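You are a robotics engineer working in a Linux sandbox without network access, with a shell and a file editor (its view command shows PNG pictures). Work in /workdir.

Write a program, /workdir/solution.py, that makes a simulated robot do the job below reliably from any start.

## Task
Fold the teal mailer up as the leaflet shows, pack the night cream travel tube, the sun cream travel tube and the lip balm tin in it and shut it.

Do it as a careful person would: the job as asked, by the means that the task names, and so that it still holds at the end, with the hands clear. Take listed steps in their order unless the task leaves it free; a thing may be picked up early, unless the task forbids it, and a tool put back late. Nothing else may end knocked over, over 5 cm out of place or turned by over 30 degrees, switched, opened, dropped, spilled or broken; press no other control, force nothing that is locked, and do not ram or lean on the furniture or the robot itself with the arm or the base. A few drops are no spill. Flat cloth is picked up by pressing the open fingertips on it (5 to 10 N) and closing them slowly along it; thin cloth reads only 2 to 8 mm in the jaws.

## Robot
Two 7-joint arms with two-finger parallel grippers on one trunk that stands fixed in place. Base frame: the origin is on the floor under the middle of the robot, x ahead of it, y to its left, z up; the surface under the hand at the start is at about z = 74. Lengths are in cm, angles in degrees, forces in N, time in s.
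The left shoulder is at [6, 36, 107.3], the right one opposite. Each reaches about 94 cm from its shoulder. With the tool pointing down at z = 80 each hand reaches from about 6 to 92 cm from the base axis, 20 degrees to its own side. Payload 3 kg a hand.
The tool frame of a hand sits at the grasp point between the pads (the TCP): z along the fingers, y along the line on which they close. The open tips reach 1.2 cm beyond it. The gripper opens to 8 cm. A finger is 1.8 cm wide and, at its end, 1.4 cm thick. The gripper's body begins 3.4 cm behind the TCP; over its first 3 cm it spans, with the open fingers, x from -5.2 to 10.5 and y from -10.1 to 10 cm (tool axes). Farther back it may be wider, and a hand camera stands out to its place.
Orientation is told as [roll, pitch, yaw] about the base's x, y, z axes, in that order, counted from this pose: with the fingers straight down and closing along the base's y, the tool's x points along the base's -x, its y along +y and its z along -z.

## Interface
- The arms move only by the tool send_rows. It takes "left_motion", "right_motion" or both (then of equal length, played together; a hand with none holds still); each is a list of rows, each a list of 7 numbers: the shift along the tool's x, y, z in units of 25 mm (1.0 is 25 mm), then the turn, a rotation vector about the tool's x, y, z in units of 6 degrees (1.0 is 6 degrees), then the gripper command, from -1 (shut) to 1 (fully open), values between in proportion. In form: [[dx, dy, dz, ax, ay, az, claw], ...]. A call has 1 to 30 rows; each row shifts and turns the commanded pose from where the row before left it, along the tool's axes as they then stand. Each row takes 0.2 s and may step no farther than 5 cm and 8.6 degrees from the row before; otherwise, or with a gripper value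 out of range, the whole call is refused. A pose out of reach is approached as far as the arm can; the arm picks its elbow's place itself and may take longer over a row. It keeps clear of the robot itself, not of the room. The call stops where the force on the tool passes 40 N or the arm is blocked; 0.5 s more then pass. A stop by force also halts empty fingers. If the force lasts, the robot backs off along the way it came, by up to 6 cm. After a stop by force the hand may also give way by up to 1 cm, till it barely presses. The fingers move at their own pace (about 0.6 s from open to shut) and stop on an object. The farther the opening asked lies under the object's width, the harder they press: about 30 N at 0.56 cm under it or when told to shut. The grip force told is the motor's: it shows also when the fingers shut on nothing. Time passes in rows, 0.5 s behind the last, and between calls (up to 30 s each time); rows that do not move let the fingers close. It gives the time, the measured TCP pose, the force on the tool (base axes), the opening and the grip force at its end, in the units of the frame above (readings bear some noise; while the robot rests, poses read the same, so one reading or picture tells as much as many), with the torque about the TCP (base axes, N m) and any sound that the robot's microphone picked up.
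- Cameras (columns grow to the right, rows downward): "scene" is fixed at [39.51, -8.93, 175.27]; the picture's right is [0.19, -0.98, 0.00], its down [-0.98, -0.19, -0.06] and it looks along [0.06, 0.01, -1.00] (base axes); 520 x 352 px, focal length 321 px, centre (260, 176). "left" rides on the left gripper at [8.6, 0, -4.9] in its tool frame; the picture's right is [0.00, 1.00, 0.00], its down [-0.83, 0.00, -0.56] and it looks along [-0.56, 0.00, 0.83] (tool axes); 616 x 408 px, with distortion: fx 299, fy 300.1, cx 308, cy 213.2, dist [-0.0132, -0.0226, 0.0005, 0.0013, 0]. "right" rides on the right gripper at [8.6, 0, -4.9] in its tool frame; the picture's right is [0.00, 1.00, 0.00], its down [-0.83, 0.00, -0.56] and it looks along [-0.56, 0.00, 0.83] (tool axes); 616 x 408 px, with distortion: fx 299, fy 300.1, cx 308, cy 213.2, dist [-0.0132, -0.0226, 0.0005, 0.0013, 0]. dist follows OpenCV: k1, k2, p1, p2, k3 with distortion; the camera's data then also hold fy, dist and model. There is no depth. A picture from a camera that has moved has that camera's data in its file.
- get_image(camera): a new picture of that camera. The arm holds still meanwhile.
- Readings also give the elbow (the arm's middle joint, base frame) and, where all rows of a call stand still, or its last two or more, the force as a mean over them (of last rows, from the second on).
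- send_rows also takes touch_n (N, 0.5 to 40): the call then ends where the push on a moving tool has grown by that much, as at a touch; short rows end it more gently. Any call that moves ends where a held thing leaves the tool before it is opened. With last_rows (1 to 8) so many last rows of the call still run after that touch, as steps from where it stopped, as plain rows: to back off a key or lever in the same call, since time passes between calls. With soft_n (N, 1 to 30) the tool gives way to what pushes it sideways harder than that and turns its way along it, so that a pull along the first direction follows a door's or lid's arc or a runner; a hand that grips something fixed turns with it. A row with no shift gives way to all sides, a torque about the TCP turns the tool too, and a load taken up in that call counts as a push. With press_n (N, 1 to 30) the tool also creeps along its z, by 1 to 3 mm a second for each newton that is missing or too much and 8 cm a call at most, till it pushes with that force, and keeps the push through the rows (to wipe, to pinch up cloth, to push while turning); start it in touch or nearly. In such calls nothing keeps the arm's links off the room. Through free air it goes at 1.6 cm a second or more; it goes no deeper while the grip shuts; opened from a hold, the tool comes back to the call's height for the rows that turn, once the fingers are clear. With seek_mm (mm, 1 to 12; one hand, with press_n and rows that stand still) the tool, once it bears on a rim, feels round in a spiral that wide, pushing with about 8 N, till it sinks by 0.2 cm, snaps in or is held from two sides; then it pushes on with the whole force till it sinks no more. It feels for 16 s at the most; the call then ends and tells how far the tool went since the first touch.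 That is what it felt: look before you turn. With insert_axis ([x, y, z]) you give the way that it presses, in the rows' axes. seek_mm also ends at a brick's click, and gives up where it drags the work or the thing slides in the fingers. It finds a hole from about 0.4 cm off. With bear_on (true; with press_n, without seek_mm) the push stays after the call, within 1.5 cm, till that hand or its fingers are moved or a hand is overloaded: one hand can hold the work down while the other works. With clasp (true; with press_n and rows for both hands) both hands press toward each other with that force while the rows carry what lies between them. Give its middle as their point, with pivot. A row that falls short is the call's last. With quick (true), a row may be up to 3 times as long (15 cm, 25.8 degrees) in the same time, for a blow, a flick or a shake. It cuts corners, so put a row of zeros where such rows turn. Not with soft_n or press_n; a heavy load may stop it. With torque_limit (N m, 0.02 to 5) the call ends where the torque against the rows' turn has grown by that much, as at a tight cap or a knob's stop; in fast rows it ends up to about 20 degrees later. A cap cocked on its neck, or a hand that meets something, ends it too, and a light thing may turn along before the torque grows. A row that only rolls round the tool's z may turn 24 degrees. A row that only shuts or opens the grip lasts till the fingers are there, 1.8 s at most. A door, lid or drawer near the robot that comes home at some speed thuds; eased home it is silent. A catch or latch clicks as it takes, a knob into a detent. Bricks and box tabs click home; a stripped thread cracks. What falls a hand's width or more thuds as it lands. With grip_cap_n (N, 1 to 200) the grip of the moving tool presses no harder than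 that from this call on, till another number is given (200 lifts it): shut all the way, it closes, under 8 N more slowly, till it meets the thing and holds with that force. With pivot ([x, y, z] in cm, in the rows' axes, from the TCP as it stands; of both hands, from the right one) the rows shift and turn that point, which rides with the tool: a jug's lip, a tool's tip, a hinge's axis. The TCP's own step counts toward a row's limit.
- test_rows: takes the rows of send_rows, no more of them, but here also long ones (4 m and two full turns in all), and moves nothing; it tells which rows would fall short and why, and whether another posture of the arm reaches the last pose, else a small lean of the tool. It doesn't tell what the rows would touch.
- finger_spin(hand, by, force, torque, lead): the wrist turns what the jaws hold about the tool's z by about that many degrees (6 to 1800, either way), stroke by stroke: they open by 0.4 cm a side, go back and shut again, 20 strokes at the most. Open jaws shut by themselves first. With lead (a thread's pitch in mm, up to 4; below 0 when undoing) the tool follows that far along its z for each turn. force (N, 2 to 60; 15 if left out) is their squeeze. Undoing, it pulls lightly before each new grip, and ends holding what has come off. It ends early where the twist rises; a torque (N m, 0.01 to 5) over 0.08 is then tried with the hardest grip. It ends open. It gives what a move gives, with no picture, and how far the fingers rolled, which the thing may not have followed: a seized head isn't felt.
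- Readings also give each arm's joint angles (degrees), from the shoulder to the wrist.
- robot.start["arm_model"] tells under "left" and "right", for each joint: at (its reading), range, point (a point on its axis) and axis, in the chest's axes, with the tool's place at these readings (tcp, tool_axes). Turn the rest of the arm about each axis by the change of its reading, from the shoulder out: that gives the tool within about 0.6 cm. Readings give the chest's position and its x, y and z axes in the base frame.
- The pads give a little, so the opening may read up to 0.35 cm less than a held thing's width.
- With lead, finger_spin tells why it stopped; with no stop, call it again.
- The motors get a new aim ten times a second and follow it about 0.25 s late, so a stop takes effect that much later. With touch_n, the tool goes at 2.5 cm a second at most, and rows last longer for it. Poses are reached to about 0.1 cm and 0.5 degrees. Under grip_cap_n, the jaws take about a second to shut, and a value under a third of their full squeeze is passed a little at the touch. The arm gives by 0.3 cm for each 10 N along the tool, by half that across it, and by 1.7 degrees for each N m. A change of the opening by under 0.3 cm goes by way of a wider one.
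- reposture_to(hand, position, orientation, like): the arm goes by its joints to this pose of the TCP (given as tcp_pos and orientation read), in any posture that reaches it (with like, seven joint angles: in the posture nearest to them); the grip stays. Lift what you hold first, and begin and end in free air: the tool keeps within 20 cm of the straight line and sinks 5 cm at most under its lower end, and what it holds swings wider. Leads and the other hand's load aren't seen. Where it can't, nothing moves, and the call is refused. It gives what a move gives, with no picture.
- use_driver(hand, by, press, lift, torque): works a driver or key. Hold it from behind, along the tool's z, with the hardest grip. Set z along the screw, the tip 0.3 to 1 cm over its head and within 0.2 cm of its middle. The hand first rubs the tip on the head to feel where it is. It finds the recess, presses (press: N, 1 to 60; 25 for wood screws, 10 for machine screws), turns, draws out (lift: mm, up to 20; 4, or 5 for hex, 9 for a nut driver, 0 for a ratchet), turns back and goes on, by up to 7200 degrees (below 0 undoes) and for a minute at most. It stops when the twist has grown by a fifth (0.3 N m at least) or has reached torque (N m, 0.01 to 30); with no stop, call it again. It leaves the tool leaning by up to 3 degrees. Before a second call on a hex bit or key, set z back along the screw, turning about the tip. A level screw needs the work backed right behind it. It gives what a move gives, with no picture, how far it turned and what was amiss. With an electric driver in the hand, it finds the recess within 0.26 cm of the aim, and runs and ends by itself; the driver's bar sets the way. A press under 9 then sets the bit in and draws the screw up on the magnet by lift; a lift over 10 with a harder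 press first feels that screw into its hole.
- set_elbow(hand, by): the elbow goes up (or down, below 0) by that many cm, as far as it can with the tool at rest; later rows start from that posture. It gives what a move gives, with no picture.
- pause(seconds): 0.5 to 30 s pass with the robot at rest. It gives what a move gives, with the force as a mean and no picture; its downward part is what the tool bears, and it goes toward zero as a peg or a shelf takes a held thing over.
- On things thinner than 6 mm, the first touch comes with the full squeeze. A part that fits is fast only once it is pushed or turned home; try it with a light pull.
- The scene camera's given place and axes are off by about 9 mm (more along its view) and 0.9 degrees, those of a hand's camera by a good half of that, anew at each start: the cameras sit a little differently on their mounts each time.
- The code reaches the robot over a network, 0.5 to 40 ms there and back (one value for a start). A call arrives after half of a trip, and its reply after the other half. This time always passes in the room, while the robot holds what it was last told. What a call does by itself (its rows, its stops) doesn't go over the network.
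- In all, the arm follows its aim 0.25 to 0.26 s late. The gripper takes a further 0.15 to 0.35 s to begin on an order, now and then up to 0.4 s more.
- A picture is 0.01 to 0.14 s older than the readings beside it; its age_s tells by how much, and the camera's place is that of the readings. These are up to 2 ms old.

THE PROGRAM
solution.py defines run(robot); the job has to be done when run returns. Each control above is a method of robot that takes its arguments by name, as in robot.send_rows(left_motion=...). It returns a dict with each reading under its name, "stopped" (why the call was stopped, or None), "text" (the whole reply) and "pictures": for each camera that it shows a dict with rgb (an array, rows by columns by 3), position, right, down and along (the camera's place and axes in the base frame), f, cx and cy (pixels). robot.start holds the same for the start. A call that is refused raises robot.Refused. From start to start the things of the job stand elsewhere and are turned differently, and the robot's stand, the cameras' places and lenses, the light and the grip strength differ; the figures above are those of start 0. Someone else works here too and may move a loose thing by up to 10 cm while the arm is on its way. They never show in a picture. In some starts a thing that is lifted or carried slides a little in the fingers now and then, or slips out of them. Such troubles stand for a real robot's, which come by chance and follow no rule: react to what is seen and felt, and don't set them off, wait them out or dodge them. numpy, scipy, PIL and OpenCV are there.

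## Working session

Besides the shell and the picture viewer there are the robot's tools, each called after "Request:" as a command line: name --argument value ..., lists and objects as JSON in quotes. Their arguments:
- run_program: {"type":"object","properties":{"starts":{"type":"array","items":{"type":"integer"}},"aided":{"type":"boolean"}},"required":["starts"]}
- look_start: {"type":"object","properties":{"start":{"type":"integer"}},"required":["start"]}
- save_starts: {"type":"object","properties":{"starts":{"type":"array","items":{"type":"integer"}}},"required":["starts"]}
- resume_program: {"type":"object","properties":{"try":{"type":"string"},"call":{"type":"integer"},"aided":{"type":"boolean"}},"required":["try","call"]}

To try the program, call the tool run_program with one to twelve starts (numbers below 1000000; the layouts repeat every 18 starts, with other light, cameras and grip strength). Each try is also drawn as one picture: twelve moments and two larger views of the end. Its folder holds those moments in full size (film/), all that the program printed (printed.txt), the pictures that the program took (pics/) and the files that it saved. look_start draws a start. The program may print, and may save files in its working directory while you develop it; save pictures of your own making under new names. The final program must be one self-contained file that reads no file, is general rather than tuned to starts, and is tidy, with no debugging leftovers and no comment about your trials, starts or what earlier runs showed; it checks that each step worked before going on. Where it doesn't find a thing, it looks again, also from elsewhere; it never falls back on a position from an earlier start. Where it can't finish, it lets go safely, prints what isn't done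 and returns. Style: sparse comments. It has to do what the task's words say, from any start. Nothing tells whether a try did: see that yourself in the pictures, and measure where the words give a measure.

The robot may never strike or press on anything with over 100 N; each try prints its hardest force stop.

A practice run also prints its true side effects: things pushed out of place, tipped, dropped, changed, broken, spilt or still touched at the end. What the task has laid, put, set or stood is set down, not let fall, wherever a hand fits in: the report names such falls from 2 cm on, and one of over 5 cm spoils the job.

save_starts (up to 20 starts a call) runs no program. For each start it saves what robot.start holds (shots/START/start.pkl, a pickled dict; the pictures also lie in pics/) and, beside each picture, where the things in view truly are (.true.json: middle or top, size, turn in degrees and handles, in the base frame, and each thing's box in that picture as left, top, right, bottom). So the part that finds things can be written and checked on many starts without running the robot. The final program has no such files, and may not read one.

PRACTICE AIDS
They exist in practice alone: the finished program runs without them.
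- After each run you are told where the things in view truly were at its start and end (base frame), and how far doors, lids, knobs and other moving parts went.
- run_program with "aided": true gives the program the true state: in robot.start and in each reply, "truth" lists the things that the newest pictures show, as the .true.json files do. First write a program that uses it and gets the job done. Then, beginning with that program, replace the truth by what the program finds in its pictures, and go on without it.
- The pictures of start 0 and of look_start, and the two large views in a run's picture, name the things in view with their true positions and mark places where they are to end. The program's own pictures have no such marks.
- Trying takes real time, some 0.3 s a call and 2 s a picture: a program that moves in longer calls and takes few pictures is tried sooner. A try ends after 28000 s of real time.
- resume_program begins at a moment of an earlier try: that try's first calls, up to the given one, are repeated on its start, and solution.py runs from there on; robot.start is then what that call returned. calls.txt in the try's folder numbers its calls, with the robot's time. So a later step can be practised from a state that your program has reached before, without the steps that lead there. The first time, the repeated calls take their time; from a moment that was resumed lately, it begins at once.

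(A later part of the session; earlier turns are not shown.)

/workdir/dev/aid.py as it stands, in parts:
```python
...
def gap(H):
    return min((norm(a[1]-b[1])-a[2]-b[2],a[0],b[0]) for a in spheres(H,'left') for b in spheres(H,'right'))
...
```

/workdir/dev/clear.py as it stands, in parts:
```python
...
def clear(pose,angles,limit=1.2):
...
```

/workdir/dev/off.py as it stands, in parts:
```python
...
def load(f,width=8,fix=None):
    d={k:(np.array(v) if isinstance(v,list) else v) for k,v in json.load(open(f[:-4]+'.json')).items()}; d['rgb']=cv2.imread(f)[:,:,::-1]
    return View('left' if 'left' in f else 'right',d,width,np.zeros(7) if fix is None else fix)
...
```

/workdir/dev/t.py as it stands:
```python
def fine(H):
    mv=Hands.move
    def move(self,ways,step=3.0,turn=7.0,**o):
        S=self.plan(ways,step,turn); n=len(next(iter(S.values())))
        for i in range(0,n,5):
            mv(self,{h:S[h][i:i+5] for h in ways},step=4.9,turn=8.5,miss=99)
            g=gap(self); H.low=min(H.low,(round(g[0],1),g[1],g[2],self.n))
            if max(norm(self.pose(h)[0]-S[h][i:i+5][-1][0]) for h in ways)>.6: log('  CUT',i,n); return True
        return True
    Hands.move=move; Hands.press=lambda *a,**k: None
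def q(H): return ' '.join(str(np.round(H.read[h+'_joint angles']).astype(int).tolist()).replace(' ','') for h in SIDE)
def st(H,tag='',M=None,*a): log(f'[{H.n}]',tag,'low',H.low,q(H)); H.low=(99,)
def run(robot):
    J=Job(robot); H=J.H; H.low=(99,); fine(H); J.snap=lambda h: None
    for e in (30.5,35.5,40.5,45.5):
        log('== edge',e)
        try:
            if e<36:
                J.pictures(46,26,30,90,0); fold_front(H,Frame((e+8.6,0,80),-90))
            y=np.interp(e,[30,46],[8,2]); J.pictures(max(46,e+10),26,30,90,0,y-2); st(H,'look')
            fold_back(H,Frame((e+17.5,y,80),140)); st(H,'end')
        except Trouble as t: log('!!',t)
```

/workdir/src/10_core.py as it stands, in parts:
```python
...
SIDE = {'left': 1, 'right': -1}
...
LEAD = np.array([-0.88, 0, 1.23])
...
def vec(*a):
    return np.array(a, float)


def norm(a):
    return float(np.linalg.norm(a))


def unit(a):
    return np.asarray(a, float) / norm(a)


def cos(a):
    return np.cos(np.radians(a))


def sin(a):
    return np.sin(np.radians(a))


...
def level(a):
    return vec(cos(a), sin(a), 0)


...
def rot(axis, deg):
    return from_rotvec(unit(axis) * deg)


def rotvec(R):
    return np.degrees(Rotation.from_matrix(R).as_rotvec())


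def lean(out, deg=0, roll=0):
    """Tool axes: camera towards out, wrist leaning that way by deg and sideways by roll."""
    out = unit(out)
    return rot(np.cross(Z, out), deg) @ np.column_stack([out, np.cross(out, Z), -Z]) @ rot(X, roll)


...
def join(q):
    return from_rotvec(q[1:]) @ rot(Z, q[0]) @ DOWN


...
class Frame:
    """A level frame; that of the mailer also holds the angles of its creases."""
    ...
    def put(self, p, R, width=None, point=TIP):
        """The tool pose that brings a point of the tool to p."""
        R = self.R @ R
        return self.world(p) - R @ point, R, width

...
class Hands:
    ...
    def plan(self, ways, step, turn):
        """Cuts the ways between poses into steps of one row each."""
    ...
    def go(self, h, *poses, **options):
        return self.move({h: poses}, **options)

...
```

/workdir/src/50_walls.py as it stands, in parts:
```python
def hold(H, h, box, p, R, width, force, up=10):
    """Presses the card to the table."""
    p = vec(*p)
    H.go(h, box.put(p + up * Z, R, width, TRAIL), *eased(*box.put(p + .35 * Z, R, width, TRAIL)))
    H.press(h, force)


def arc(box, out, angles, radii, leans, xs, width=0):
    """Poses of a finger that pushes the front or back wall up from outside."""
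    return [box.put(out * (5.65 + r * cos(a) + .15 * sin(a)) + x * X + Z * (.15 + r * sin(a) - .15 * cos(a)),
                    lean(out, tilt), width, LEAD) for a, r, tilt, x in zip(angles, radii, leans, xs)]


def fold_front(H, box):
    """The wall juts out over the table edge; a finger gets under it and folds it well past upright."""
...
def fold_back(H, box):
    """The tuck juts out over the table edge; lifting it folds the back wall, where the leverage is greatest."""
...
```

Request:
run_program --starts '[5]' --aided true

```text
start 5: the program ran to its end; ended at 214 s after 128 calls; force stops 0; side effects: none; picture: runs/054_start5/film.png
truly, at the start (base frame, cm): teal mailer middle [70.4, 3.2, 74.1], turned 89.0 degrees; night cream travel tube middle [55.3, 28.0, 74.8], turned -99.0 degrees; teal mailer inside top [70.0, 3.2, 74.3], turned 89.0 degrees; sun cream travel tube middle [64.5, -24.9, 74.8], turned -94.0 degrees; lip balm tin middle [58.6, -17.8, 74.9], turned 167.0 degrees; teal mailer right lid wing middle [53.8, 13.6, 74.1], turned to 0.0 degrees (shut 90.0, open 0.0); teal mailer right back ear middle [62.3, 14.8, 74.1], turned to 0.0 degrees (shut 90.0, open 0.0); teal mailer right inner wall middle [70.6, 21.4, 74.1], turned to 0.0 degrees (shut 90.0, open 0.0); teal mailer right wall top middle [70.6, 18.4, 74.1], turned to 0.0 degrees (shut 90.0, open 0.0); teal mailer right outer wall middle [70.5, 15.3, 74.1], turned to -0.0 degrees (shut 90.0, open 0.0); teal mailer left inner wall middle [70.2, -15.0, 74.1], turned to 0.0 degrees (shut 90.0, open 0.0); teal mailer lid middle [53.8, 3.4, 74.1], turned to -0.0 degrees (shut 90.0, open 0.0); teal mailer left wall top middle [70.3, -12.0, 74.1], turned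 to 0.0 degrees (shut 90.0, open 0.0); teal mailer tuck flap middle [45.9, 3.5, 74.1], turned to -0.0 degrees (shut 90.0, open 0.0); teal mailer back wall middle [62.0, 3.3, 74.1], turned to -0.0 degrees (shut 90.0, open 0.0); teal mailer left back ear middle [62.0, -8.2, 74.1], turned to 0.0 degrees (shut 90.0, open 0.0)
truly, at the end (base frame, cm): teal mailer middle [70.4, 3.2, 74.1], turned 89.0 degrees; night cream travel tube middle [55.3, 28.0, 74.8], turned -99.0 degrees; teal mailer inside top [70.0, 3.2, 74.3], turned 89.0 degrees; sun cream travel tube middle [64.5, -24.9, 74.8], turned -94.0 degrees; lip balm tin middle [58.6, -17.8, 74.9], turned 167.0 degrees; teal mailer right lid wing middle [53.8, 13.6, 74.1], turned to 0.0 degrees (shut 90.0, open 0.0); teal mailer tuck flap middle [45.9, 3.5, 74.1], turned to -0.0 degrees (shut 90.0, open 0.0); teal mailer right back ear middle [62.3, 14.8, 74.1], turned to 0.0 degrees (shut 90.0, open 0.0); teal mailer lid middle [53.8, 3.4, 74.1], turned to -0.0 degrees (shut 90.0, open 0.0); teal mailer left lid wing middle [53.6, -6.8, 74.1], turned to 0.0 degrees (shut 90.0, open 0.0); teal mailer back wall middle [62.0, 3.3, 74.1], turned to -0.0 degrees (shut 90.0, open 0.0); teal mailer left back ear middle [62.0, -8.2, 74.1], turned to 0.0 degrees (shut 90.0, open 0.0); teal mailer right outer wall middle [70.5, 15.3, 74.1], turned to -0.0 degrees (shut 90.0, open 0.0); teal mailer right wall top middle [70.6, 18.4, 74.1], turned to 0.0 degrees (shut 90.0, open 0.0); teal mailer right inner wall middle [70.6, 21.4, 74.1], turned to 0.0 degrees (shut 90.0, open 0.0); teal mailer left wall top middle [70.3, -12.0, 74.1], turned to 0.0 degrees (shut 90.0, open 0.0)
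truly, parts that move: teal mailer right lid wing turns from 90 (shut) to 0 (open) degrees: 0 at the start, 0 to 0 on the way, 0 at the end; teal mailer right back ear turns from 90 (shut) to 0 (open) degrees: 0 at the start, 0 to 0 on the way, 0 at the end; teal mailer right inner wall turns from 90 (shut) to 0 (open) degrees: 0 at the start, 0 to 0 on the way, 0 at the end; teal mailer right wall top turns from 90 (shut) to 0 (open) degrees: 0 at the start, 0 to 0 on the way, 0 at the end; teal mailer right outer wall turns from 90 (shut) to 0 (open) degrees: -0 at the start, -0 to -0 on the way, -0 at the end; teal mailer left inner wall turns from 90 (shut) to 0 (open) degrees: 0 at the start, 0 to 0 on the way, 0 at the end; teal mailer lid turns from 90 (shut) to 0 (open) degrees: -0 at the start, -0 to -0 on the way, -0 at the end; teal mailer left wall top turns from 90 (shut) to 0 (open) degrees: 0 at the start, 0 to 0 on the way, 0 at the end
```

```bash
cd /workdir; dev/L 054 5 . 260; dev/m r=053_start2 'f=pics/1[45]*_[lr]*.png' 0:4 1232
```

```text
## 054_start5 128 213.9 s send_rows
== edge 30.5
[12] under low (8.4, 'blk', 'blk', 12) [30,29,10,118,18,61,-152] [-75,-25,145,154,14,0,59]
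[18] front over low (3.5, 'blk', 'blk', 18) [30,29,10,118,18,61,-152] [-46,-46,117,154,12,-6,71]
[26] look low (6.8, 'fing', 'fing', 19) [2,-23,3,148,2,56,-85] [14,-18,7,143,3,55,-71]
 (34) right SHORT(row 1: joint 4, 6 at its end; short by 0.9 cm and 4.0 degrees) | q [10,7,19,154,162,14,-173] [34,22,19,173,14,-33,-12]
 CUT 15 16
[34] under low (19.5, 'body', 'body', 33) [10,7,19,154,162,14,-173] [34,22,19,173,14,-33,-12]
 (35) right SHORT(row 1: joint 4, 6 at its end; short by 0.7 cm and 2.0 degrees) | q [10,7,19,154,162,14,-173] [52,19,-2,174,0,-32,1]
 CUT 0 36
[35] back over low (18.8, 'body', 'body', 35) [10,7,19,154,162,14,-173] [52,19,-2,174,0,-32,1]
[41] end low (5.3, 'blk', 'body', 37) [53,-27,-8,173,98,-6,-95] [52,-26,-6,173,-16,2,13]
== edge 35.5
 (42) left SHORT(row 5: joint 5, 6 at its end; short by 1.8 cm and 7.0 degrees) | q [81,-17,-56,140,164,-33,-206] [55,-35,-30,162,-19,38,-30]
 CUT 0 10
[53] under low (10.4, 'blk', 'blk', 53) [33,34,4,108,19,66,-155] [-57,-42,123,153,-14,-7,92]
[58] front over low (3.4, 'fing', 'fing', 58) [33,34,4,108,19,66,-155] [-56,-47,114,150,-14,-9,87]
[66] look low (6.9, 'fing', 'fing', 59) [12,-23,-3,147,-1,55,-80] [18,-19,1,144,0,55,-71]
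 (69) left SHORT(row 5: joint 1, 6 at its end; short by 1.0 cm and 1.0 degrees) | q [163,-21,-140,166,2,-32,-25] [18,-19,1,144,0,55,-71]
 CUT 10 17
[72] under low (14.7, 'l5', 'l5', 71) [163,-21,-140,166,2,-32,-25] [75,15,-28,156,163,23,-162]
[80] back over low (4.2, 'blk', 'body', 80) [163,-21,-140,166,2,-32,-25] [64,28,-18,119,69,8,-66]
 (84) left SHORT(row 3: the arm would meet the robot's body; short by 1.6 cm and 0.0 degrees) | q [127,-3,-113,171,-28,-24,3] [113,-18,-57,145,129,-22,-132]
 CUT 0 5
[84] end low (9.9, 'body', 'body', 81) [127,-3,-113,171,-28,-24,3] [113,-18,-57,145,129,-22,-132]
== edge 40.5
 (85) right SHORT(row 3: joint 5, 6 at its end; short by 0.7 cm and 2.0 degrees) | q [56,-19,-42,165,-17,10,-28] [118,-14,-78,130,163,-33,-193]
 CUT 0 10
[87] look low (24.2, 'body', 'body', 85) [14,-14,-4,139,-1,55,-79] [22,-13,-7,138,-2,55,-74]
[94] under low (13.7, 'l6', 'l5', 93) [53,18,-20,139,138,13,-140] [60,16,-21,152,152,22,-159]
 (101) ARMS gap -0.0 l5 l5 | q [53,18,-20,139,138,13,-140] [44,28,-2,116,59,5,-65]
 (102) ARMS gap 0.6 l5 l5 | q [53,18,-20,139,138,13,-140] [35,29,7,117,39,4,-49]
[102] back over low (-0.0, 'l5', 'l5', 101) [53,18,-20,139,138,13,-140] [35,29,7,117,39,4,-49]
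[106] end low (5.3, 'l6', 'body', 103) [53,-9,-16,156,93,0,-96] [-123,18,160,165,13,3,-26]
== edge 45.5
[109] look low (28.2, 'l5', 'l5', 107) [16,-6,-4,130,0,56,-79] [17,-5,-5,130,0,56,-78]
[116] under low (14.5, 'l6', 'l5', 115) [37,23,-5,129,131,8,-137] [36,18,-5,146,144,19,-161]
 (123) ARMS gap -0.2 l5 l5 | q [37,23,-5,129,131,8,-137] [34,31,4,111,49,8,-61]
 (124) ARMS gap 0.5 l5 l5 | q [37,23,-5,129,131,8,-137] [28,32,9,112,31,7,-46]
[124] back over low (-0.2, 'l5', 'l5', 123) [37,23,-5,129,131,8,-137] [28,32,9,112,31,7,-46]
[128] end low (4.7, 'l5', 'body', 125) [29,-1,5,148,84,3,-89] [-118,13,152,158,27,5,-44]
```

View /workdir/pics/m.png

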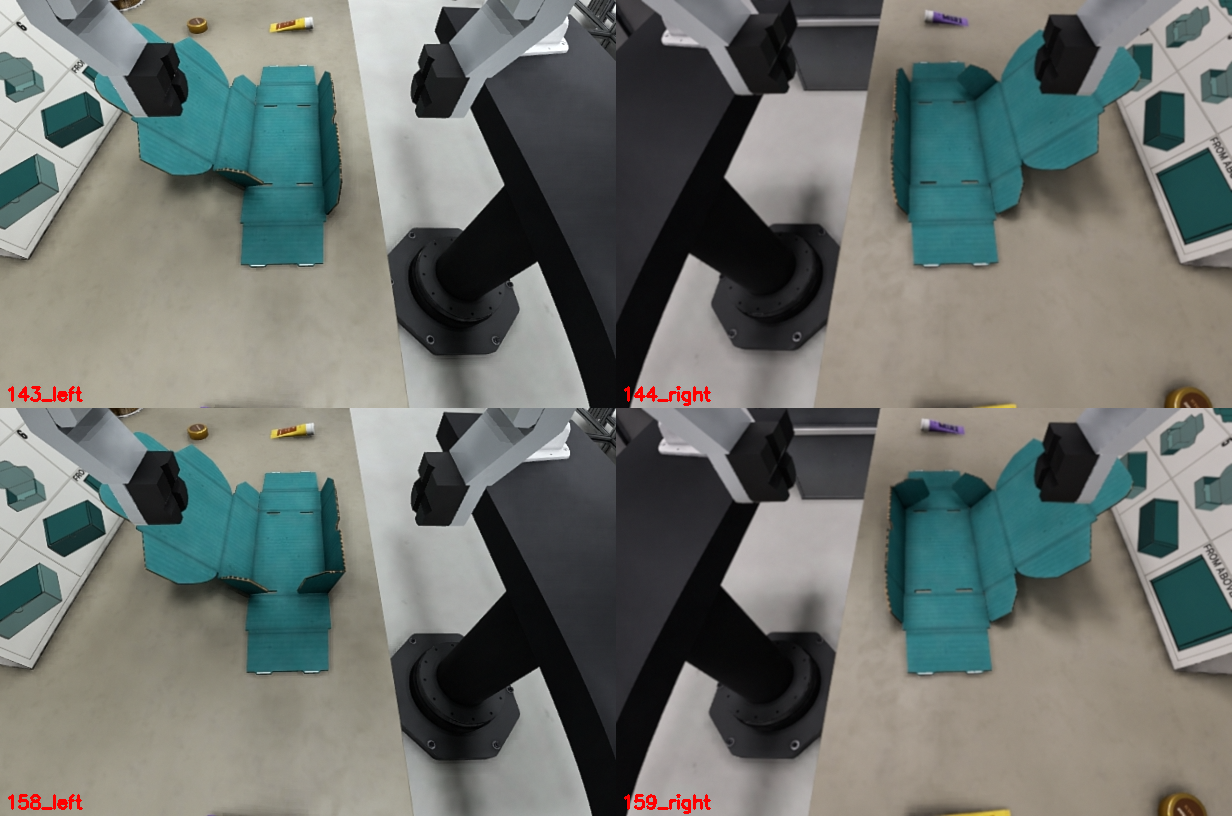

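```bash
cd /workdir; cp dev/t.py dev/t_probe.py; echo > dev/t.py
cat > dev/ik.py <<'E'
exec(open('/workdir/dev/clear.py').read())
import pickle
AM=pickle.load(open('/workdir/shots/0/start.pkl','rb'))['arm_model']
def _m(h):
    m=AM[h]
    if 'joints' in m: J=m['joints']; d={k:np.array([j[k] for j in J],float) for k in('at','range','point','axis')}
    else: d={k:np.array(m[k],float) for k in('at','range','point','axis')}
    d['tcp']=np.array(m['tcp'],float); d['R']=np.array(m['tool_axes'],float).T; return d
M={h:_m(h) for h in SIDE}; CH=vec(0,0,107.3)
def fk(h,q):
    m=M[h]; R=np.eye(3); t=np.zeros(3); P=[];A=[]
    for a,p,d in zip(m['axis'],m['point'],q-m['at']):
        P.append(R@p+t+CH); A.append(R@unit(a)); T=rot(a,d); R,t=R@T,t+R@(p-T@p)
    return R@m['tcp']+t+CH,R@m['R'],np.array(P),np.array(A)
PLAIN=vec(18,-8,-4,132,0,56,-76)
def ik(h,q,p,R,it=4,pull=.15):
    lo,hi=M[h]['range'].T
    for k in range(it):
        pp,RR,P,A=fk(h,q); J=np.vstack([np.cross(A,pp-P).T*np.pi/180,A.T*.3]); e=np.r_[p-pp,.3*rotvec(R@RR.T)]
        free=np.ones(7,bool)
        for _ in range(3):
            Jf=J*free; Ji=Jf.T@np.linalg.inv(Jf@Jf.T+1e-4*np.eye(6)); g=np.zeros(7); g[2]=-q[2]*pull*(k<it-2)
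            dq=Ji@e+(np.eye(7)-Ji@Jf)@g*free; bad=((q+dq<lo)&(dq<0))|((q+dq>hi)&(dq>0))
            if not (bad&free).any(): break
            free&=~bad
        q=np.clip(q+dq*min(1,25/max(abs(dq).max(),1e-9)),lo,hi)
    pp,RR,_,_=fk(h,q); return q,norm(p-pp)+.1*norm(rotvec(R@RR.T))
def balls(h,q,w):
    p,Rt,P,A=fk(h,q); wr=P[5]; inn=-SIDE[h]*A[5]; back=unit(P[3]-wr); up=-Rt[:,2]; f=p+10*up
    S=[('l5',wr+7.2*inn,5.8),('l6',wr-1*inn,5.2),('l6',f+11.7*up,4.8),('l6',f+14.5*up,4.5),('l7',f+4*up,4.6),('elb',P[3],7.5)]
    S+=[('fin',wr+9*inn+k*back,3) for k in(6,10,14)]+[('fore',wr+k*back+(3 if k<20 else 0)*inn,5.5) for k in(18,24,30)]
    S+=[('body',p+Rt@[0,y,z],2.6) for y in(-7.8,-4,0,4,7.8) for z in(-5.8,-8)]+[('blk',p+Rt@[-3.6,0,-6.5],2),('cam',p+Rt@[8.7,0,-5.6],2.3),('cam',p+Rt@[5,0,-9],1.5)]
    return S
class Sim(Hands):
    def __init__(s,x=50,y=0):
        s.q={}; s.aim={}; s.grip={h:8 for h in SIDE}; s.bearing=None; s.reset()
        for h,sg in SIDE.items():
            q=PLAIN.copy(); s.aim[h]=(vec(x,y+26*sg,104),lean(level(90*sg)))
            for _ in range(8): q,e=ik(h,q,*s.aim[h])
            s.q[h]=q
    def reset(s): s.gap=(99,); s.err={h:0 for h in SIDE}; s.qs={h:[] for h in SIDE}; s.minx=99
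    def pose(s,h): return s.aim[h]
    def width(s,h): return s.grip[h]
    def force(s,h): return np.zeros(3)
    def press(s,*a,**k): pass
    def move(s,ways,step=3.,turn=7.,**o):
        S=s.plan(ways,max(step,2),7)
        for rows in zip(*S.values()):
            for h,(p,R,w) in zip(S,rows):
                s.q[h],e=ik(h,s.q[h],p,R); s.err[h]=max(s.err[h],e); s.qs[h].append(s.q[h]); s.aim[h]=(p,R); s.grip[h]=w
            L,Rr=(balls(h,s.q[h],0) for h in SIDE)
            D=np.linalg.norm(np.array([a[1] for a in L])[:,None]-np.array([b[1] for b in Rr]),axis=2)-np.array([a[2] for a in L])[:,None]-np.array([b[2] for b in Rr])
            i,j=np.unravel_index(D.argmin(),D.shape); s.gap=min(s.gap,(round(D.min(),1),L[i][0],Rr[j][0]))
            s.minx=min(s.minx,*[b[1][0]-b[2] for b in L+Rr if abs(b[1][1])<22 and b[1][2]<115])
        return True
    def show(s,tag=''):
        o=f'{tag:11s} gap {s.gap[0]:.1f} {"/".join(s.gap[1:])} minx {s.minx:.0f}'
        for h in SIDE:
            if s.qs[h]:
                Q=np.array(s.qs[h]); o+=f' | {h[0]} e{s.err[h]:.1f} q4 {Q[:,3].min():.0f}..{Q[:,3].max():.0f} q5 {Q[:,4].min():.0f}..{Q[:,4].max():.0f} q6 {Q[:,5].min():.0f}..{Q[:,5].max():.0f} q7 {Q[:,6].min():.0f}..{Q[:,6].max():.0f}'
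        print(o); s.reset()
def st(H,tag='',*a): H.show(tag)
def log(*a): pass
E
cat > /tmp/t4.py <<'E'
exec(open('/workdir/dev/ik.py').read())
print(M['left']['range'].T, fk('left',M['left']['at'])[1])
def st(H,tag='',*a): H.show(tag); print('    ',*[np.round(H.q[h]).astype(int) for h in SIDE])
for e in (40.5,45.5):
    y=np.interp(e,[30,46],[8,2]); H=Sim(e+10,y-2); fold_back(H,Frame((e+17.5,y,80),140))
H=Sim(46,0); fold_front(H,Frame((39.1,0,80),-90))
E
python3 /tmp/t4.py
```

```text
[[-164.  -99. -164.    6. -164.  -33. -209.]
 [ 164.   99.  164.  174.  164.  179.  119.]] [[-1. -0.  0.]
 [-0.  1.  0.]
 [ 0.  0. -1.]]
under       gap 13.6 l6/l5 minx 16 | l e0.0 q4 138..157 q5 2..142 q6 1..50 q7 -147..-54 | r e0.0 q4 143..169 q5 1..153 q6 0..51 q7 -162..-29
     [  41   18   -9  138  142   10 -147] [  54   16  -16  151  153   22 -162]
back over   gap 0.2 l5/l5 minx 22 | r e0.0 q4 115..154 q5 59..153 q6 1..20 q7 -162..-63
     [  41   18   -9  138  142   10 -147] [ 50  29  -8 115  59   9 -63]
under       gap 12.8 l6/l5 minx 22 | l e0.0 q4 129..147 q5 2..132 q6 2..50 q7 -138..-53 | r e0.0 q4 135..163 q5 1..144 q6 0..51 q7 -160..-36
     [  35   23   -3  129  132    7 -138] [  36   18   -5  146  144   19 -160]
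back over   gap -1.3 l5/l5 minx 26 | r e0.0 q4 108..151 q5 56..143 q6 6..18 q7 -159..-63
     [  35   23   -3  129  132    7 -138] [ 46  33  -9 108  56  13 -63]
under       gap 6.3 l5/l6 minx 6 | l e0.0 q4 117..145 q5 0..22 q6 57..72 q7 -155..-80 | r e0.0 q4 148..162 q5 -64..5 q6 9..53 q7 -66..118
     [  38   28    2  118   22   62 -155] [ 66  20 -12 148 -64   9 118]
front over  gap 3.5 blk/blk minx -1 | r e0.0 q4 149..156 q5 -63..-27 q6 -6..18 q7 103..119
     [  38   28    2  118   22   62 -155] [134  46 -71 153 -27  -6 103]
```

```bash
cd /workdir && cat > /tmp/t5.py <<'E'
exec(open('/workdir/dev/ik.py').read())
def st(*a): pass
def fb(H,box,hx,hdir,ht,roll=0,end=22):
    hold(H,'left',box,(hx,-1,.3),lean(level(hdir),ht),3.5,14,up=14)
    near = np.interp(box.origin[0], [48, 53], [1, 0]); tilt, depth = 33 - 11 * near, 2.3 + .8 * near
    H.go('right', *[box.put((4.5, y, z), lean(Y, t), 0, LEAD) for y, z, t in ((28.3, 7, 10), (28.3, -depth, .6 * tilt), (25.9 + .2 * near, -depth, tilt))])
    a = np.arange(-4, 137, 8.)
    H.go('right',*arc(box, Y, a, np.interp(a, [0, 25, 85, 120], [20.2 + .2 * near, 20, 19.5, 18]),np.interp(a, [0, 30, 85, 136], [tilt, 30, 27, end]), np.interp(a, [50, 115], [4.5, 1])))
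for e in (30.5,35.5,40.5,45.5):
  for y in (2,8,14):
    for hx,hd,ht in ((14.8,0,33),(16.3,-20,20)):
        H=Sim(max(e+10,46),min(y-2,10)); fb(H,Frame((e+17.5,y,74),140),hx,hd,ht); H.show(f'{e} y{y} {ht}')
E
python3 /tmp/t5.py
```

```text
30.5 y2 33  gap 4.9 l5/body minx -12 | l e3.1 q4 151..173 q5 2..36 q6 -33..49 q7 -70..-24 | r e0.0 q4 128..174 q5 -14..148 q6 3..51 q7 -93..3
30.5 y2 20  gap -4.2 l5/body minx -12 | l e0.0 q4 145..167 q5 2..130 q6 4..50 q7 -143..-56 | r e0.0 q4 128..174 q5 -14..148 q6 3..51 q7 -93..3
30.5 y8 33  gap 2.2 l6/body minx 6 | l e0.0 q4 153..172 q5 2..164 q6 -2..49 q7 -172..-60 | r e3.1 q4 119..174 q5 -45..55 q6 -31..51 q7 -64..37
30.5 y8 20  gap -4.3 l5/body minx 6 | l e0.0 q4 151..172 q5 2..128 q6 5..51 q7 -150..-66 | r e3.1 q4 119..174 q5 -45..55 q6 -31..51 q7 -64..37
30.5 y14 33 gap 2.1 l6/body minx 6 | l e0.0 q4 153..172 q5 1..156 q6 12..50 q7 -178..-71 | r e1.6 q4 108..168 q5 -49..41 q6 -32..51 q7 -59..48
30.5 y14 20 gap -3.5 l5/body minx 6 | l e0.0 q4 153..172 q5 1..128 q6 9..51 q7 -164..-75 | r e1.6 q4 108..168 q5 -49..41 q6 -32..51 q7 -59..48
35.5 y2 33  gap 0.9 l5/body minx 15 | l e0.0 q4 140..163 q5 2..160 q6 -3..49 q7 -159..-51 | r e0.0 q4 120..173 q5 1..163 q6 -2..51 q7 -170..-28
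35.5 y2 20  gap -4.1 l5/body minx 15 | l e0.0 q4 140..160 q5 3..117 q6 6..50 q7 -136..-59 | r e0.0 q4 120..173 q5 1..163 q6 -2..51 q7 -170..-28
35.5 y8 33  gap 1.2 l5/body minx 10 | l e0.0 q4 146..167 q5 2..155 q6 -2..49 q7 -163..-63 | r e5.3 q4 110..170 q5 -50..30 q6 -33..51 q7 -63..35
35.5 y8 20  gap -4.2 l5/body minx 10 | l e0.0 q4 145..164 q5 2..116 q6 9..50 q7 -142..-69 | r e5.3 q4 110..170 q5 -50..30 q6 -33..51 q7 -63..35
35.5 y14 33 gap 1.3 l5/body minx 10 | l e0.0 q4 150..169 q5 1..146 q6 1..50 q7 -164..-72 | r e5.1 q4 101..163 q5 -13..5 q6 -28..50 q7 -58..13
35.5 y14 20 gap -4.3 l5/body minx 10 | l e0.0 q4 149..166 q5 2..112 q6 12..51 q7 -147..-77 | r e5.1 q4 101..163 q5 -13..5 q6 -28..50 q7 -58..13
40.5 y2 33  gap 0.8 l5/body minx 19 | l e0.0 q4 132..155 q5 2..154 q6 1..48 q7 -158..-55 | r e0.0 q4 111..167 q5 1..156 q6 -4..50 q7 -167..-30
40.5 y2 20  gap -3.7 l5/l5 minx 19 | l e0.0 q4 135..152 q5 3..102 q6 4..49 q7 -125..-62 | r e0.0 q4 111..167 q5 1..156 q6 -4..50 q7 -167..-30
40.5 y8 33  gap 0.9 l5/body minx 15 | l e0.0 q4 138..158 q5 2..148 q6 5..49 q7 -159..-66 | r e5.1 q4 102..165 q5 -20..26 q6 -28..50 q7 -65..5
40.5 y8 20  gap -3.9 l5/body minx 15 | l e0.0 q4 140..156 q5 2..102 q6 8..50 q7 -132..-71 | r e5.1 q4 102..165 q5 -20..26 q6 -28..50 q7 -65..5
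40.5 y14 33 gap 0.9 l5/body minx 14 | l e0.0 q4 142..159 q5 2..140 q6 8..49 q7 -159..-75 | r e4.0 q4 91..158 q5 -0..10 q6 -32..51 q7 -61..-6
40.5 y14 20 gap -4.1 l5/body minx 14 | l e0.0 q4 143..158 q5 2..99 q6 12..50 q7 -137..-79 | r e4.0 q4 91..158 q5 -0..10 q6 -32..51 q7 -61..-6
45.5 y2 33  gap 0.3 l5/body minx 21 | l e0.0 q4 125..147 q5 2..144 q6 -0..49 q7 -151..-57 | r e3.6 q4 101..163 q5 -15..54 q6 -31..51 q7 -76..-9
45.5 y2 20  gap -1.8 l5/l5 minx 21 | l e0.0 q4 132..144 q5 3..78 q6 2..50 q7 -108..-64 | r e3.6 q4 101..163 q5 -15..54 q6 -31..51 q7 -76..-9
45.5 y8 33  gap 0.4 l5/body minx 19 | l e0.0 q4 130..149 q5 2..139 q6 6..49 q7 -152..-68 | r e3.7 q4 91..158 q5 -3..22 q6 -30..51 q7 -67..-11
45.5 y8 20  gap -2.8 l5/body minx 19 | l e0.0 q4 135..147 q5 3..85 q6 7..50 q7 -119..-72 | r e3.7 q4 91..158 q5 -3..22 q6 -30..51 q7 -67..-11
45.5 y14 33 gap 0.4 l5/body minx 18 | l e0.0 q4 134..150 q5 3..132 q6 11..49 q7 -153..-76 | r e3.7 q4 79..151 q5 1..10 q6 -33..52 q7 -63..-10
45.5 y14 20 gap -3.4 l5/body minx 18 | l e0.0 q4 135..149 q5 3..84 q6 10..50 q7 -125..-80 | r e3.7 q4 79..151 q5 1..10 q6 -33..52 q7 -63..-10
```

```bash
cd /workdir && cat > /tmp/t5.py <<'E'
exec(open('/workdir/dev/ik.py').read())
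import sys
def st(*a): pass
def fb(H,box,near,end=22):
    tilt, depth = 33 - 18 * near, 2.3 + 1.1 * near
    H.go('right', *[box.put((4.5, y, z), lean(Y, t), 0, LEAD) for y, z, t in ((28.3, 7, 10), (28.3, -depth, .6 * tilt), (25.9 + .3 * near, -depth, tilt))])
    hold(H,'left',box,(14.8,-1.5,.3),lean(X,33),3.5,14,up=14)
    a = np.arange(-4, 137, 8.)
    H.go('right',*arc(box, Y, a, np.interp(a, [0, 25, 85, 120], [20.2 + .3 * near, 20, 19.5, 18]),np.interp(a, [0, 15, 45, 85, 136], [tilt, tilt, 30, 27, end]), np.interp(a, [50, 115], [4.5, 1])))
for e in eval(sys.argv[1]):
  for yaw in (90,105,120):
    for y in (-10,-3,4):
        x=e-1.5+25.9*sin(yaw)-3.1*cos(yaw)
        H=Sim(min(max(x-8,46),62),y); fb(H,Frame((x,y,74),yaw),np.interp(e,[30.5,35.5],[1,0])); H.show(f'{e} {yaw} y{y}')
E
python3 /tmp/t5.py "(30.5,35.5)" > /tmp/o1 & python3 /tmp/t5.py "(40.5,45.5)" > /tmp/o2; wait; cat /tmp/o1 /tmp/o2 | sed 's/ q7[^|]*|/ |/'
```

```text
30.5 90 y-10 gap -0.3 l5/body minx 7 | l e0.0 q4 117..138 q5 6..73 q6 27..49 | r e0.1 q4 128..171 q5 -77..9 q6 -18..53 q7 -81..118
30.5 90 y-3 gap -0.3 l5/body minx 8 | l e0.0 q4 122..143 q5 5..72 q6 30..50 | r e0.0 q4 120..163 q5 -67..4 q6 -3..52 q7 -71..118
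30.5 90 y4  gap -0.3 l5/body minx 8 | l e0.0 q4 125..145 q5 5..69 q6 33..51 | r e0.0 q4 110..154 q5 -58..2 q6 8..52 q7 -62..112
30.5 105 y-10 gap -0.3 l5/body minx 5 | l e0.0 q4 123..142 q5 5..98 q6 18..48 | r e0.7 q4 128..174 q5 -54..62 q6 -33..52 q7 -81..79
30.5 105 y-3 gap -0.2 l5/body minx 7 | l e0.0 q4 129..146 q5 5..96 q6 23..49 | r e1.2 q4 123..170 q5 -88..7 q6 -28..52 q7 -72..118
30.5 105 y4 gap -0.0 l5/body minx 8 | l e0.0 q4 133..149 q5 4..92 q6 27..50 | r e0.0 q4 112..161 q5 -77..3 q6 -13..51 q7 -63..117
30.5 120 y-10 gap 0.2 l5/body minx -22 | l e0.0 q4 126..149 q5 4..131 q6 7..47 | r e2.3 q4 131..174 q5 -42..139 q6 1..83 q7 -83..32
30.5 120 y-3 gap 0.5 l5/body minx 6 | l e0.0 q4 134..154 q5 4..128 q6 12..47 | r e0.6 q4 88..174 q5 0..157 q6 -32..52 q7 -155..25
30.5 120 y4 gap 0.6 l5/body minx 7 | l e0.0 q4 140..157 q5 4..122 q6 16..48 | r e0.0 q4 116..170 q5 -121..6 q6 4..51 q7 -64..116
35.5 90 y-10 gap -0.3 l5/body minx -2 | l e0.0 q4 108..130 q5 6..63 q6 29..51 | r e0.0 q4 120..164 q5 -69..3 q6 -24..52 q7 -81..114
35.5 90 y-3 gap -0.3 l5/body minx -0 | l e0.0 q4 113..134 q5 6..64 q6 32..51 | r e0.0 q4 112..156 q5 -61..1 q6 -12..52 q7 -72..117
35.5 90 y4  gap -0.3 l5/body minx 6 | l e0.0 q4 117..137 q5 5..62 q6 35..51 | r e0.0 q4 101..147 q5 -55..0 q6 0..52 q7 -64..118
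35.5 105 y-10 gap -0.3 l5/body minx 10 | l e0.0 q4 116..133 q5 5..85 q6 18..49 | r e0.0 q4 114..172 q5 -151..7 q6 3..79 q7 -82..117
35.5 105 y-3 gap -0.3 l5/body minx -0 | l e0.0 q4 121..137 q5 5..86 q6 22..49 | r e1.0 q4 113..164 q5 -78..26 q6 -33..51 q7 -73..110
35.5 105 y4 gap -0.3 l5/body minx -2 | l e0.0 q4 125..140 q5 5..83 q6 26..50 | r e0.0 q4 103..155 q5 -68..1 q6 -28..51 q7 -65..112
35.5 120 y-10 gap -1.9 l5/l5 minx -29 | l e0.0 q4 120..141 q5 4..119 q6 7..47 | r e2.5 q4 118..174 q5 -0..164 q6 -8..79 q7 -125..-41
35.5 120 y-3 gap -0.1 l5/body minx 7 | l e0.0 q4 127..146 q5 4..117 q6 13..47 | r e5.4 q4 114..173 q5 -4..81 q6 -28..51 q7 -74..24
35.5 120 y4 gap 0.2 l5/body minx 5 | l e0.0 q4 133..149 q5 4..113 q6 19..48 | r e3.9 q4 107..165 q5 -85..38 q6 -32..51 q7 -66..94
40.5 90 y-10 gap -0.1 l5/body minx 3 | l e0.0 q4 99..120 q5 5..55 q6 32..53 | r e0.0 q4 110..157 q5 -74..0 q6 -26..52 q7 -81..115
40.5 90 y-3 gap -0.3 l5/body minx 4 | l e0.0 q4 103..125 q5 6..56 q6 35..53 | r e0.0 q4 101..149 q5 -59..-0 q6 -13..53 q7 -73..119
40.5 90 y4  gap -0.3 l5/body minx 10 | l e0.0 q4 107..127 q5 6..54 q6 38..53 | r e0.0 q4 90..140 q5 -51..-0 q6 -0..53 q7 -66..115
40.5 105 y-10 gap -0.1 l5/body minx 8 | l e0.0 q4 109..123 q5 5..72 q6 19..51 | r e3.9 q4 110..166 q5 -89..41 q6 -33..52 q7 -82..100
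40.5 105 y-3 gap -0.3 l5/body minx 5 | l e0.0 q4 114..128 q5 5..74 q6 23..51 | r e1.4 q4 103..159 q5 -86..21 q6 -33..52 q7 -74..113
40.5 105 y4 gap -0.3 l5/body minx 4 | l e0.0 q4 117..130 q5 6..73 q6 27..51 | r e0.0 q4 92..148 q5 -51..-0 q6 -28..53 q7 -66..95
40.5 120 y-10 gap -0.3 l5/body minx 15 | l e0.0 q4 113..133 q5 4..104 q6 5..49 | r e6.2 q4 115..172 q5 -31..27 q6 -29..51 q7 -84..22
40.5 120 y-3 gap -0.3 l5/body minx 12 | l e0.0 q4 120..137 q5 4..105 q6 13..48 | r e5.6 q4 107..167 q5 -46..33 q6 -30..51 q7 -75..46
40.5 120 y4 gap -0.3 l5/body minx 11 | l e0.0 q4 125..140 q5 5..102 q6 18..49 | r e3.7 q4 97..160 q5 -39..22 q6 -33..52 q7 -67..53
45.5 90 y-10 gap 0.2 l5/body minx 7 | l e0.0 q4 87..110 q5 5..47 q6 37..56 | r e0.0 q4 98..150 q5 -61..0 q6 -26..54 q7 -82..113
45.5 90 y-3 gap -0.1 l5/body minx 8 | l e0.0 q4 92..114 q5 6..48 q6 39..55 | r e0.0 q4 89..142 q5 -48..-0 q6 -13..54 q7 -75..111
45.5 90 y4  gap -0.2 l5/body minx 10 | l e0.0 q4 95..117 q5 6..48 q6 41..55 | r e0.0 q4 76..133 q5 -47..-0 q6 -1..55 q7 -67..108
45.5 105 y-10 gap 0.2 l5/body minx 15 | l e0.0 q4 100..113 q5 5..60 q6 21..54 | r e3.4 q4 98..160 q5 -46..40 q6 -32..53 q7 -83..64
45.5 105 y-3 gap -0.1 l5/body minx 13 | l e0.0 q4 105..117 q5 5..63 q6 25..53 | r e1.4 q4 91..153 q5 -38..2 q6 -32..54 q7 -75..66
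45.5 105 y4 gap -0.2 l5/body minx 9 | l e0.0 q4 108..120 q5 6..64 q6 28..53 | r e0.0 q4 79..144 q5 -30..0 q6 -25..54 q7 -68..69
45.5 120 y-10 gap -0.1 l5/body minx 19 | l e0.0 q4 108..123 q5 4..83 q6 3..51 | r e5.4 q4 104..166 q5 -22..18 q6 -33..53 q7 -84..11
45.5 120 y-3 gap -0.3 l5/body minx 17 | l e0.0 q4 113..128 q5 4..91 q6 11..50 | r e4.1 q4 96..160 q5 -10..5 q6 -31..53 q7 -76..13
45.5 120 y4 gap -0.3 l5/body minx 15 | l e0.0 q4 118..131 q5 5..90 q6 17..50 | r e3.6 q4 85..154 q5 -15..1 q6 -30..53 q7 -69..29
```

```bash
cd /workdir && wc -l src/*.py dev/*.py && ls runs | tail -20
```

```text
   225 src/10_core.py
    39 src/20_model.py
   189 src/30_vision.py
   105 src/35_things.py
    93 src/40_slide.py
    89 src/50_walls.py
    23 src/60_ears.py
    66 src/70_sides.py
    51 src/75_pack.py
    68 src/80_lid.py
   387 src/90_job.py
    44 dev/aid.py
   103 dev/base.py
    18 dev/cal1.py
     6 dev/carry.py
    25 dev/clear.py
    21 dev/common.py
    63 dev/ik.py
    21 dev/lib.py
    25 dev/off.py
    14 dev/plan.py
   580 dev/sol_lid.py
     1 dev/t.py
    15 dev/t1.py
    11 dev/t_lid_end.py
    22 dev/t_probe.py
  2304 total
050_start10
050_start12
050_start15
050_start17
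050_start2
050_start3
050_start4
050_start5
050_start6
050_start7
050_start8
051_start0
052_start0
052_start3
052_start5
053_start0
053_start2
053_start3
053_start5
054_start5
```

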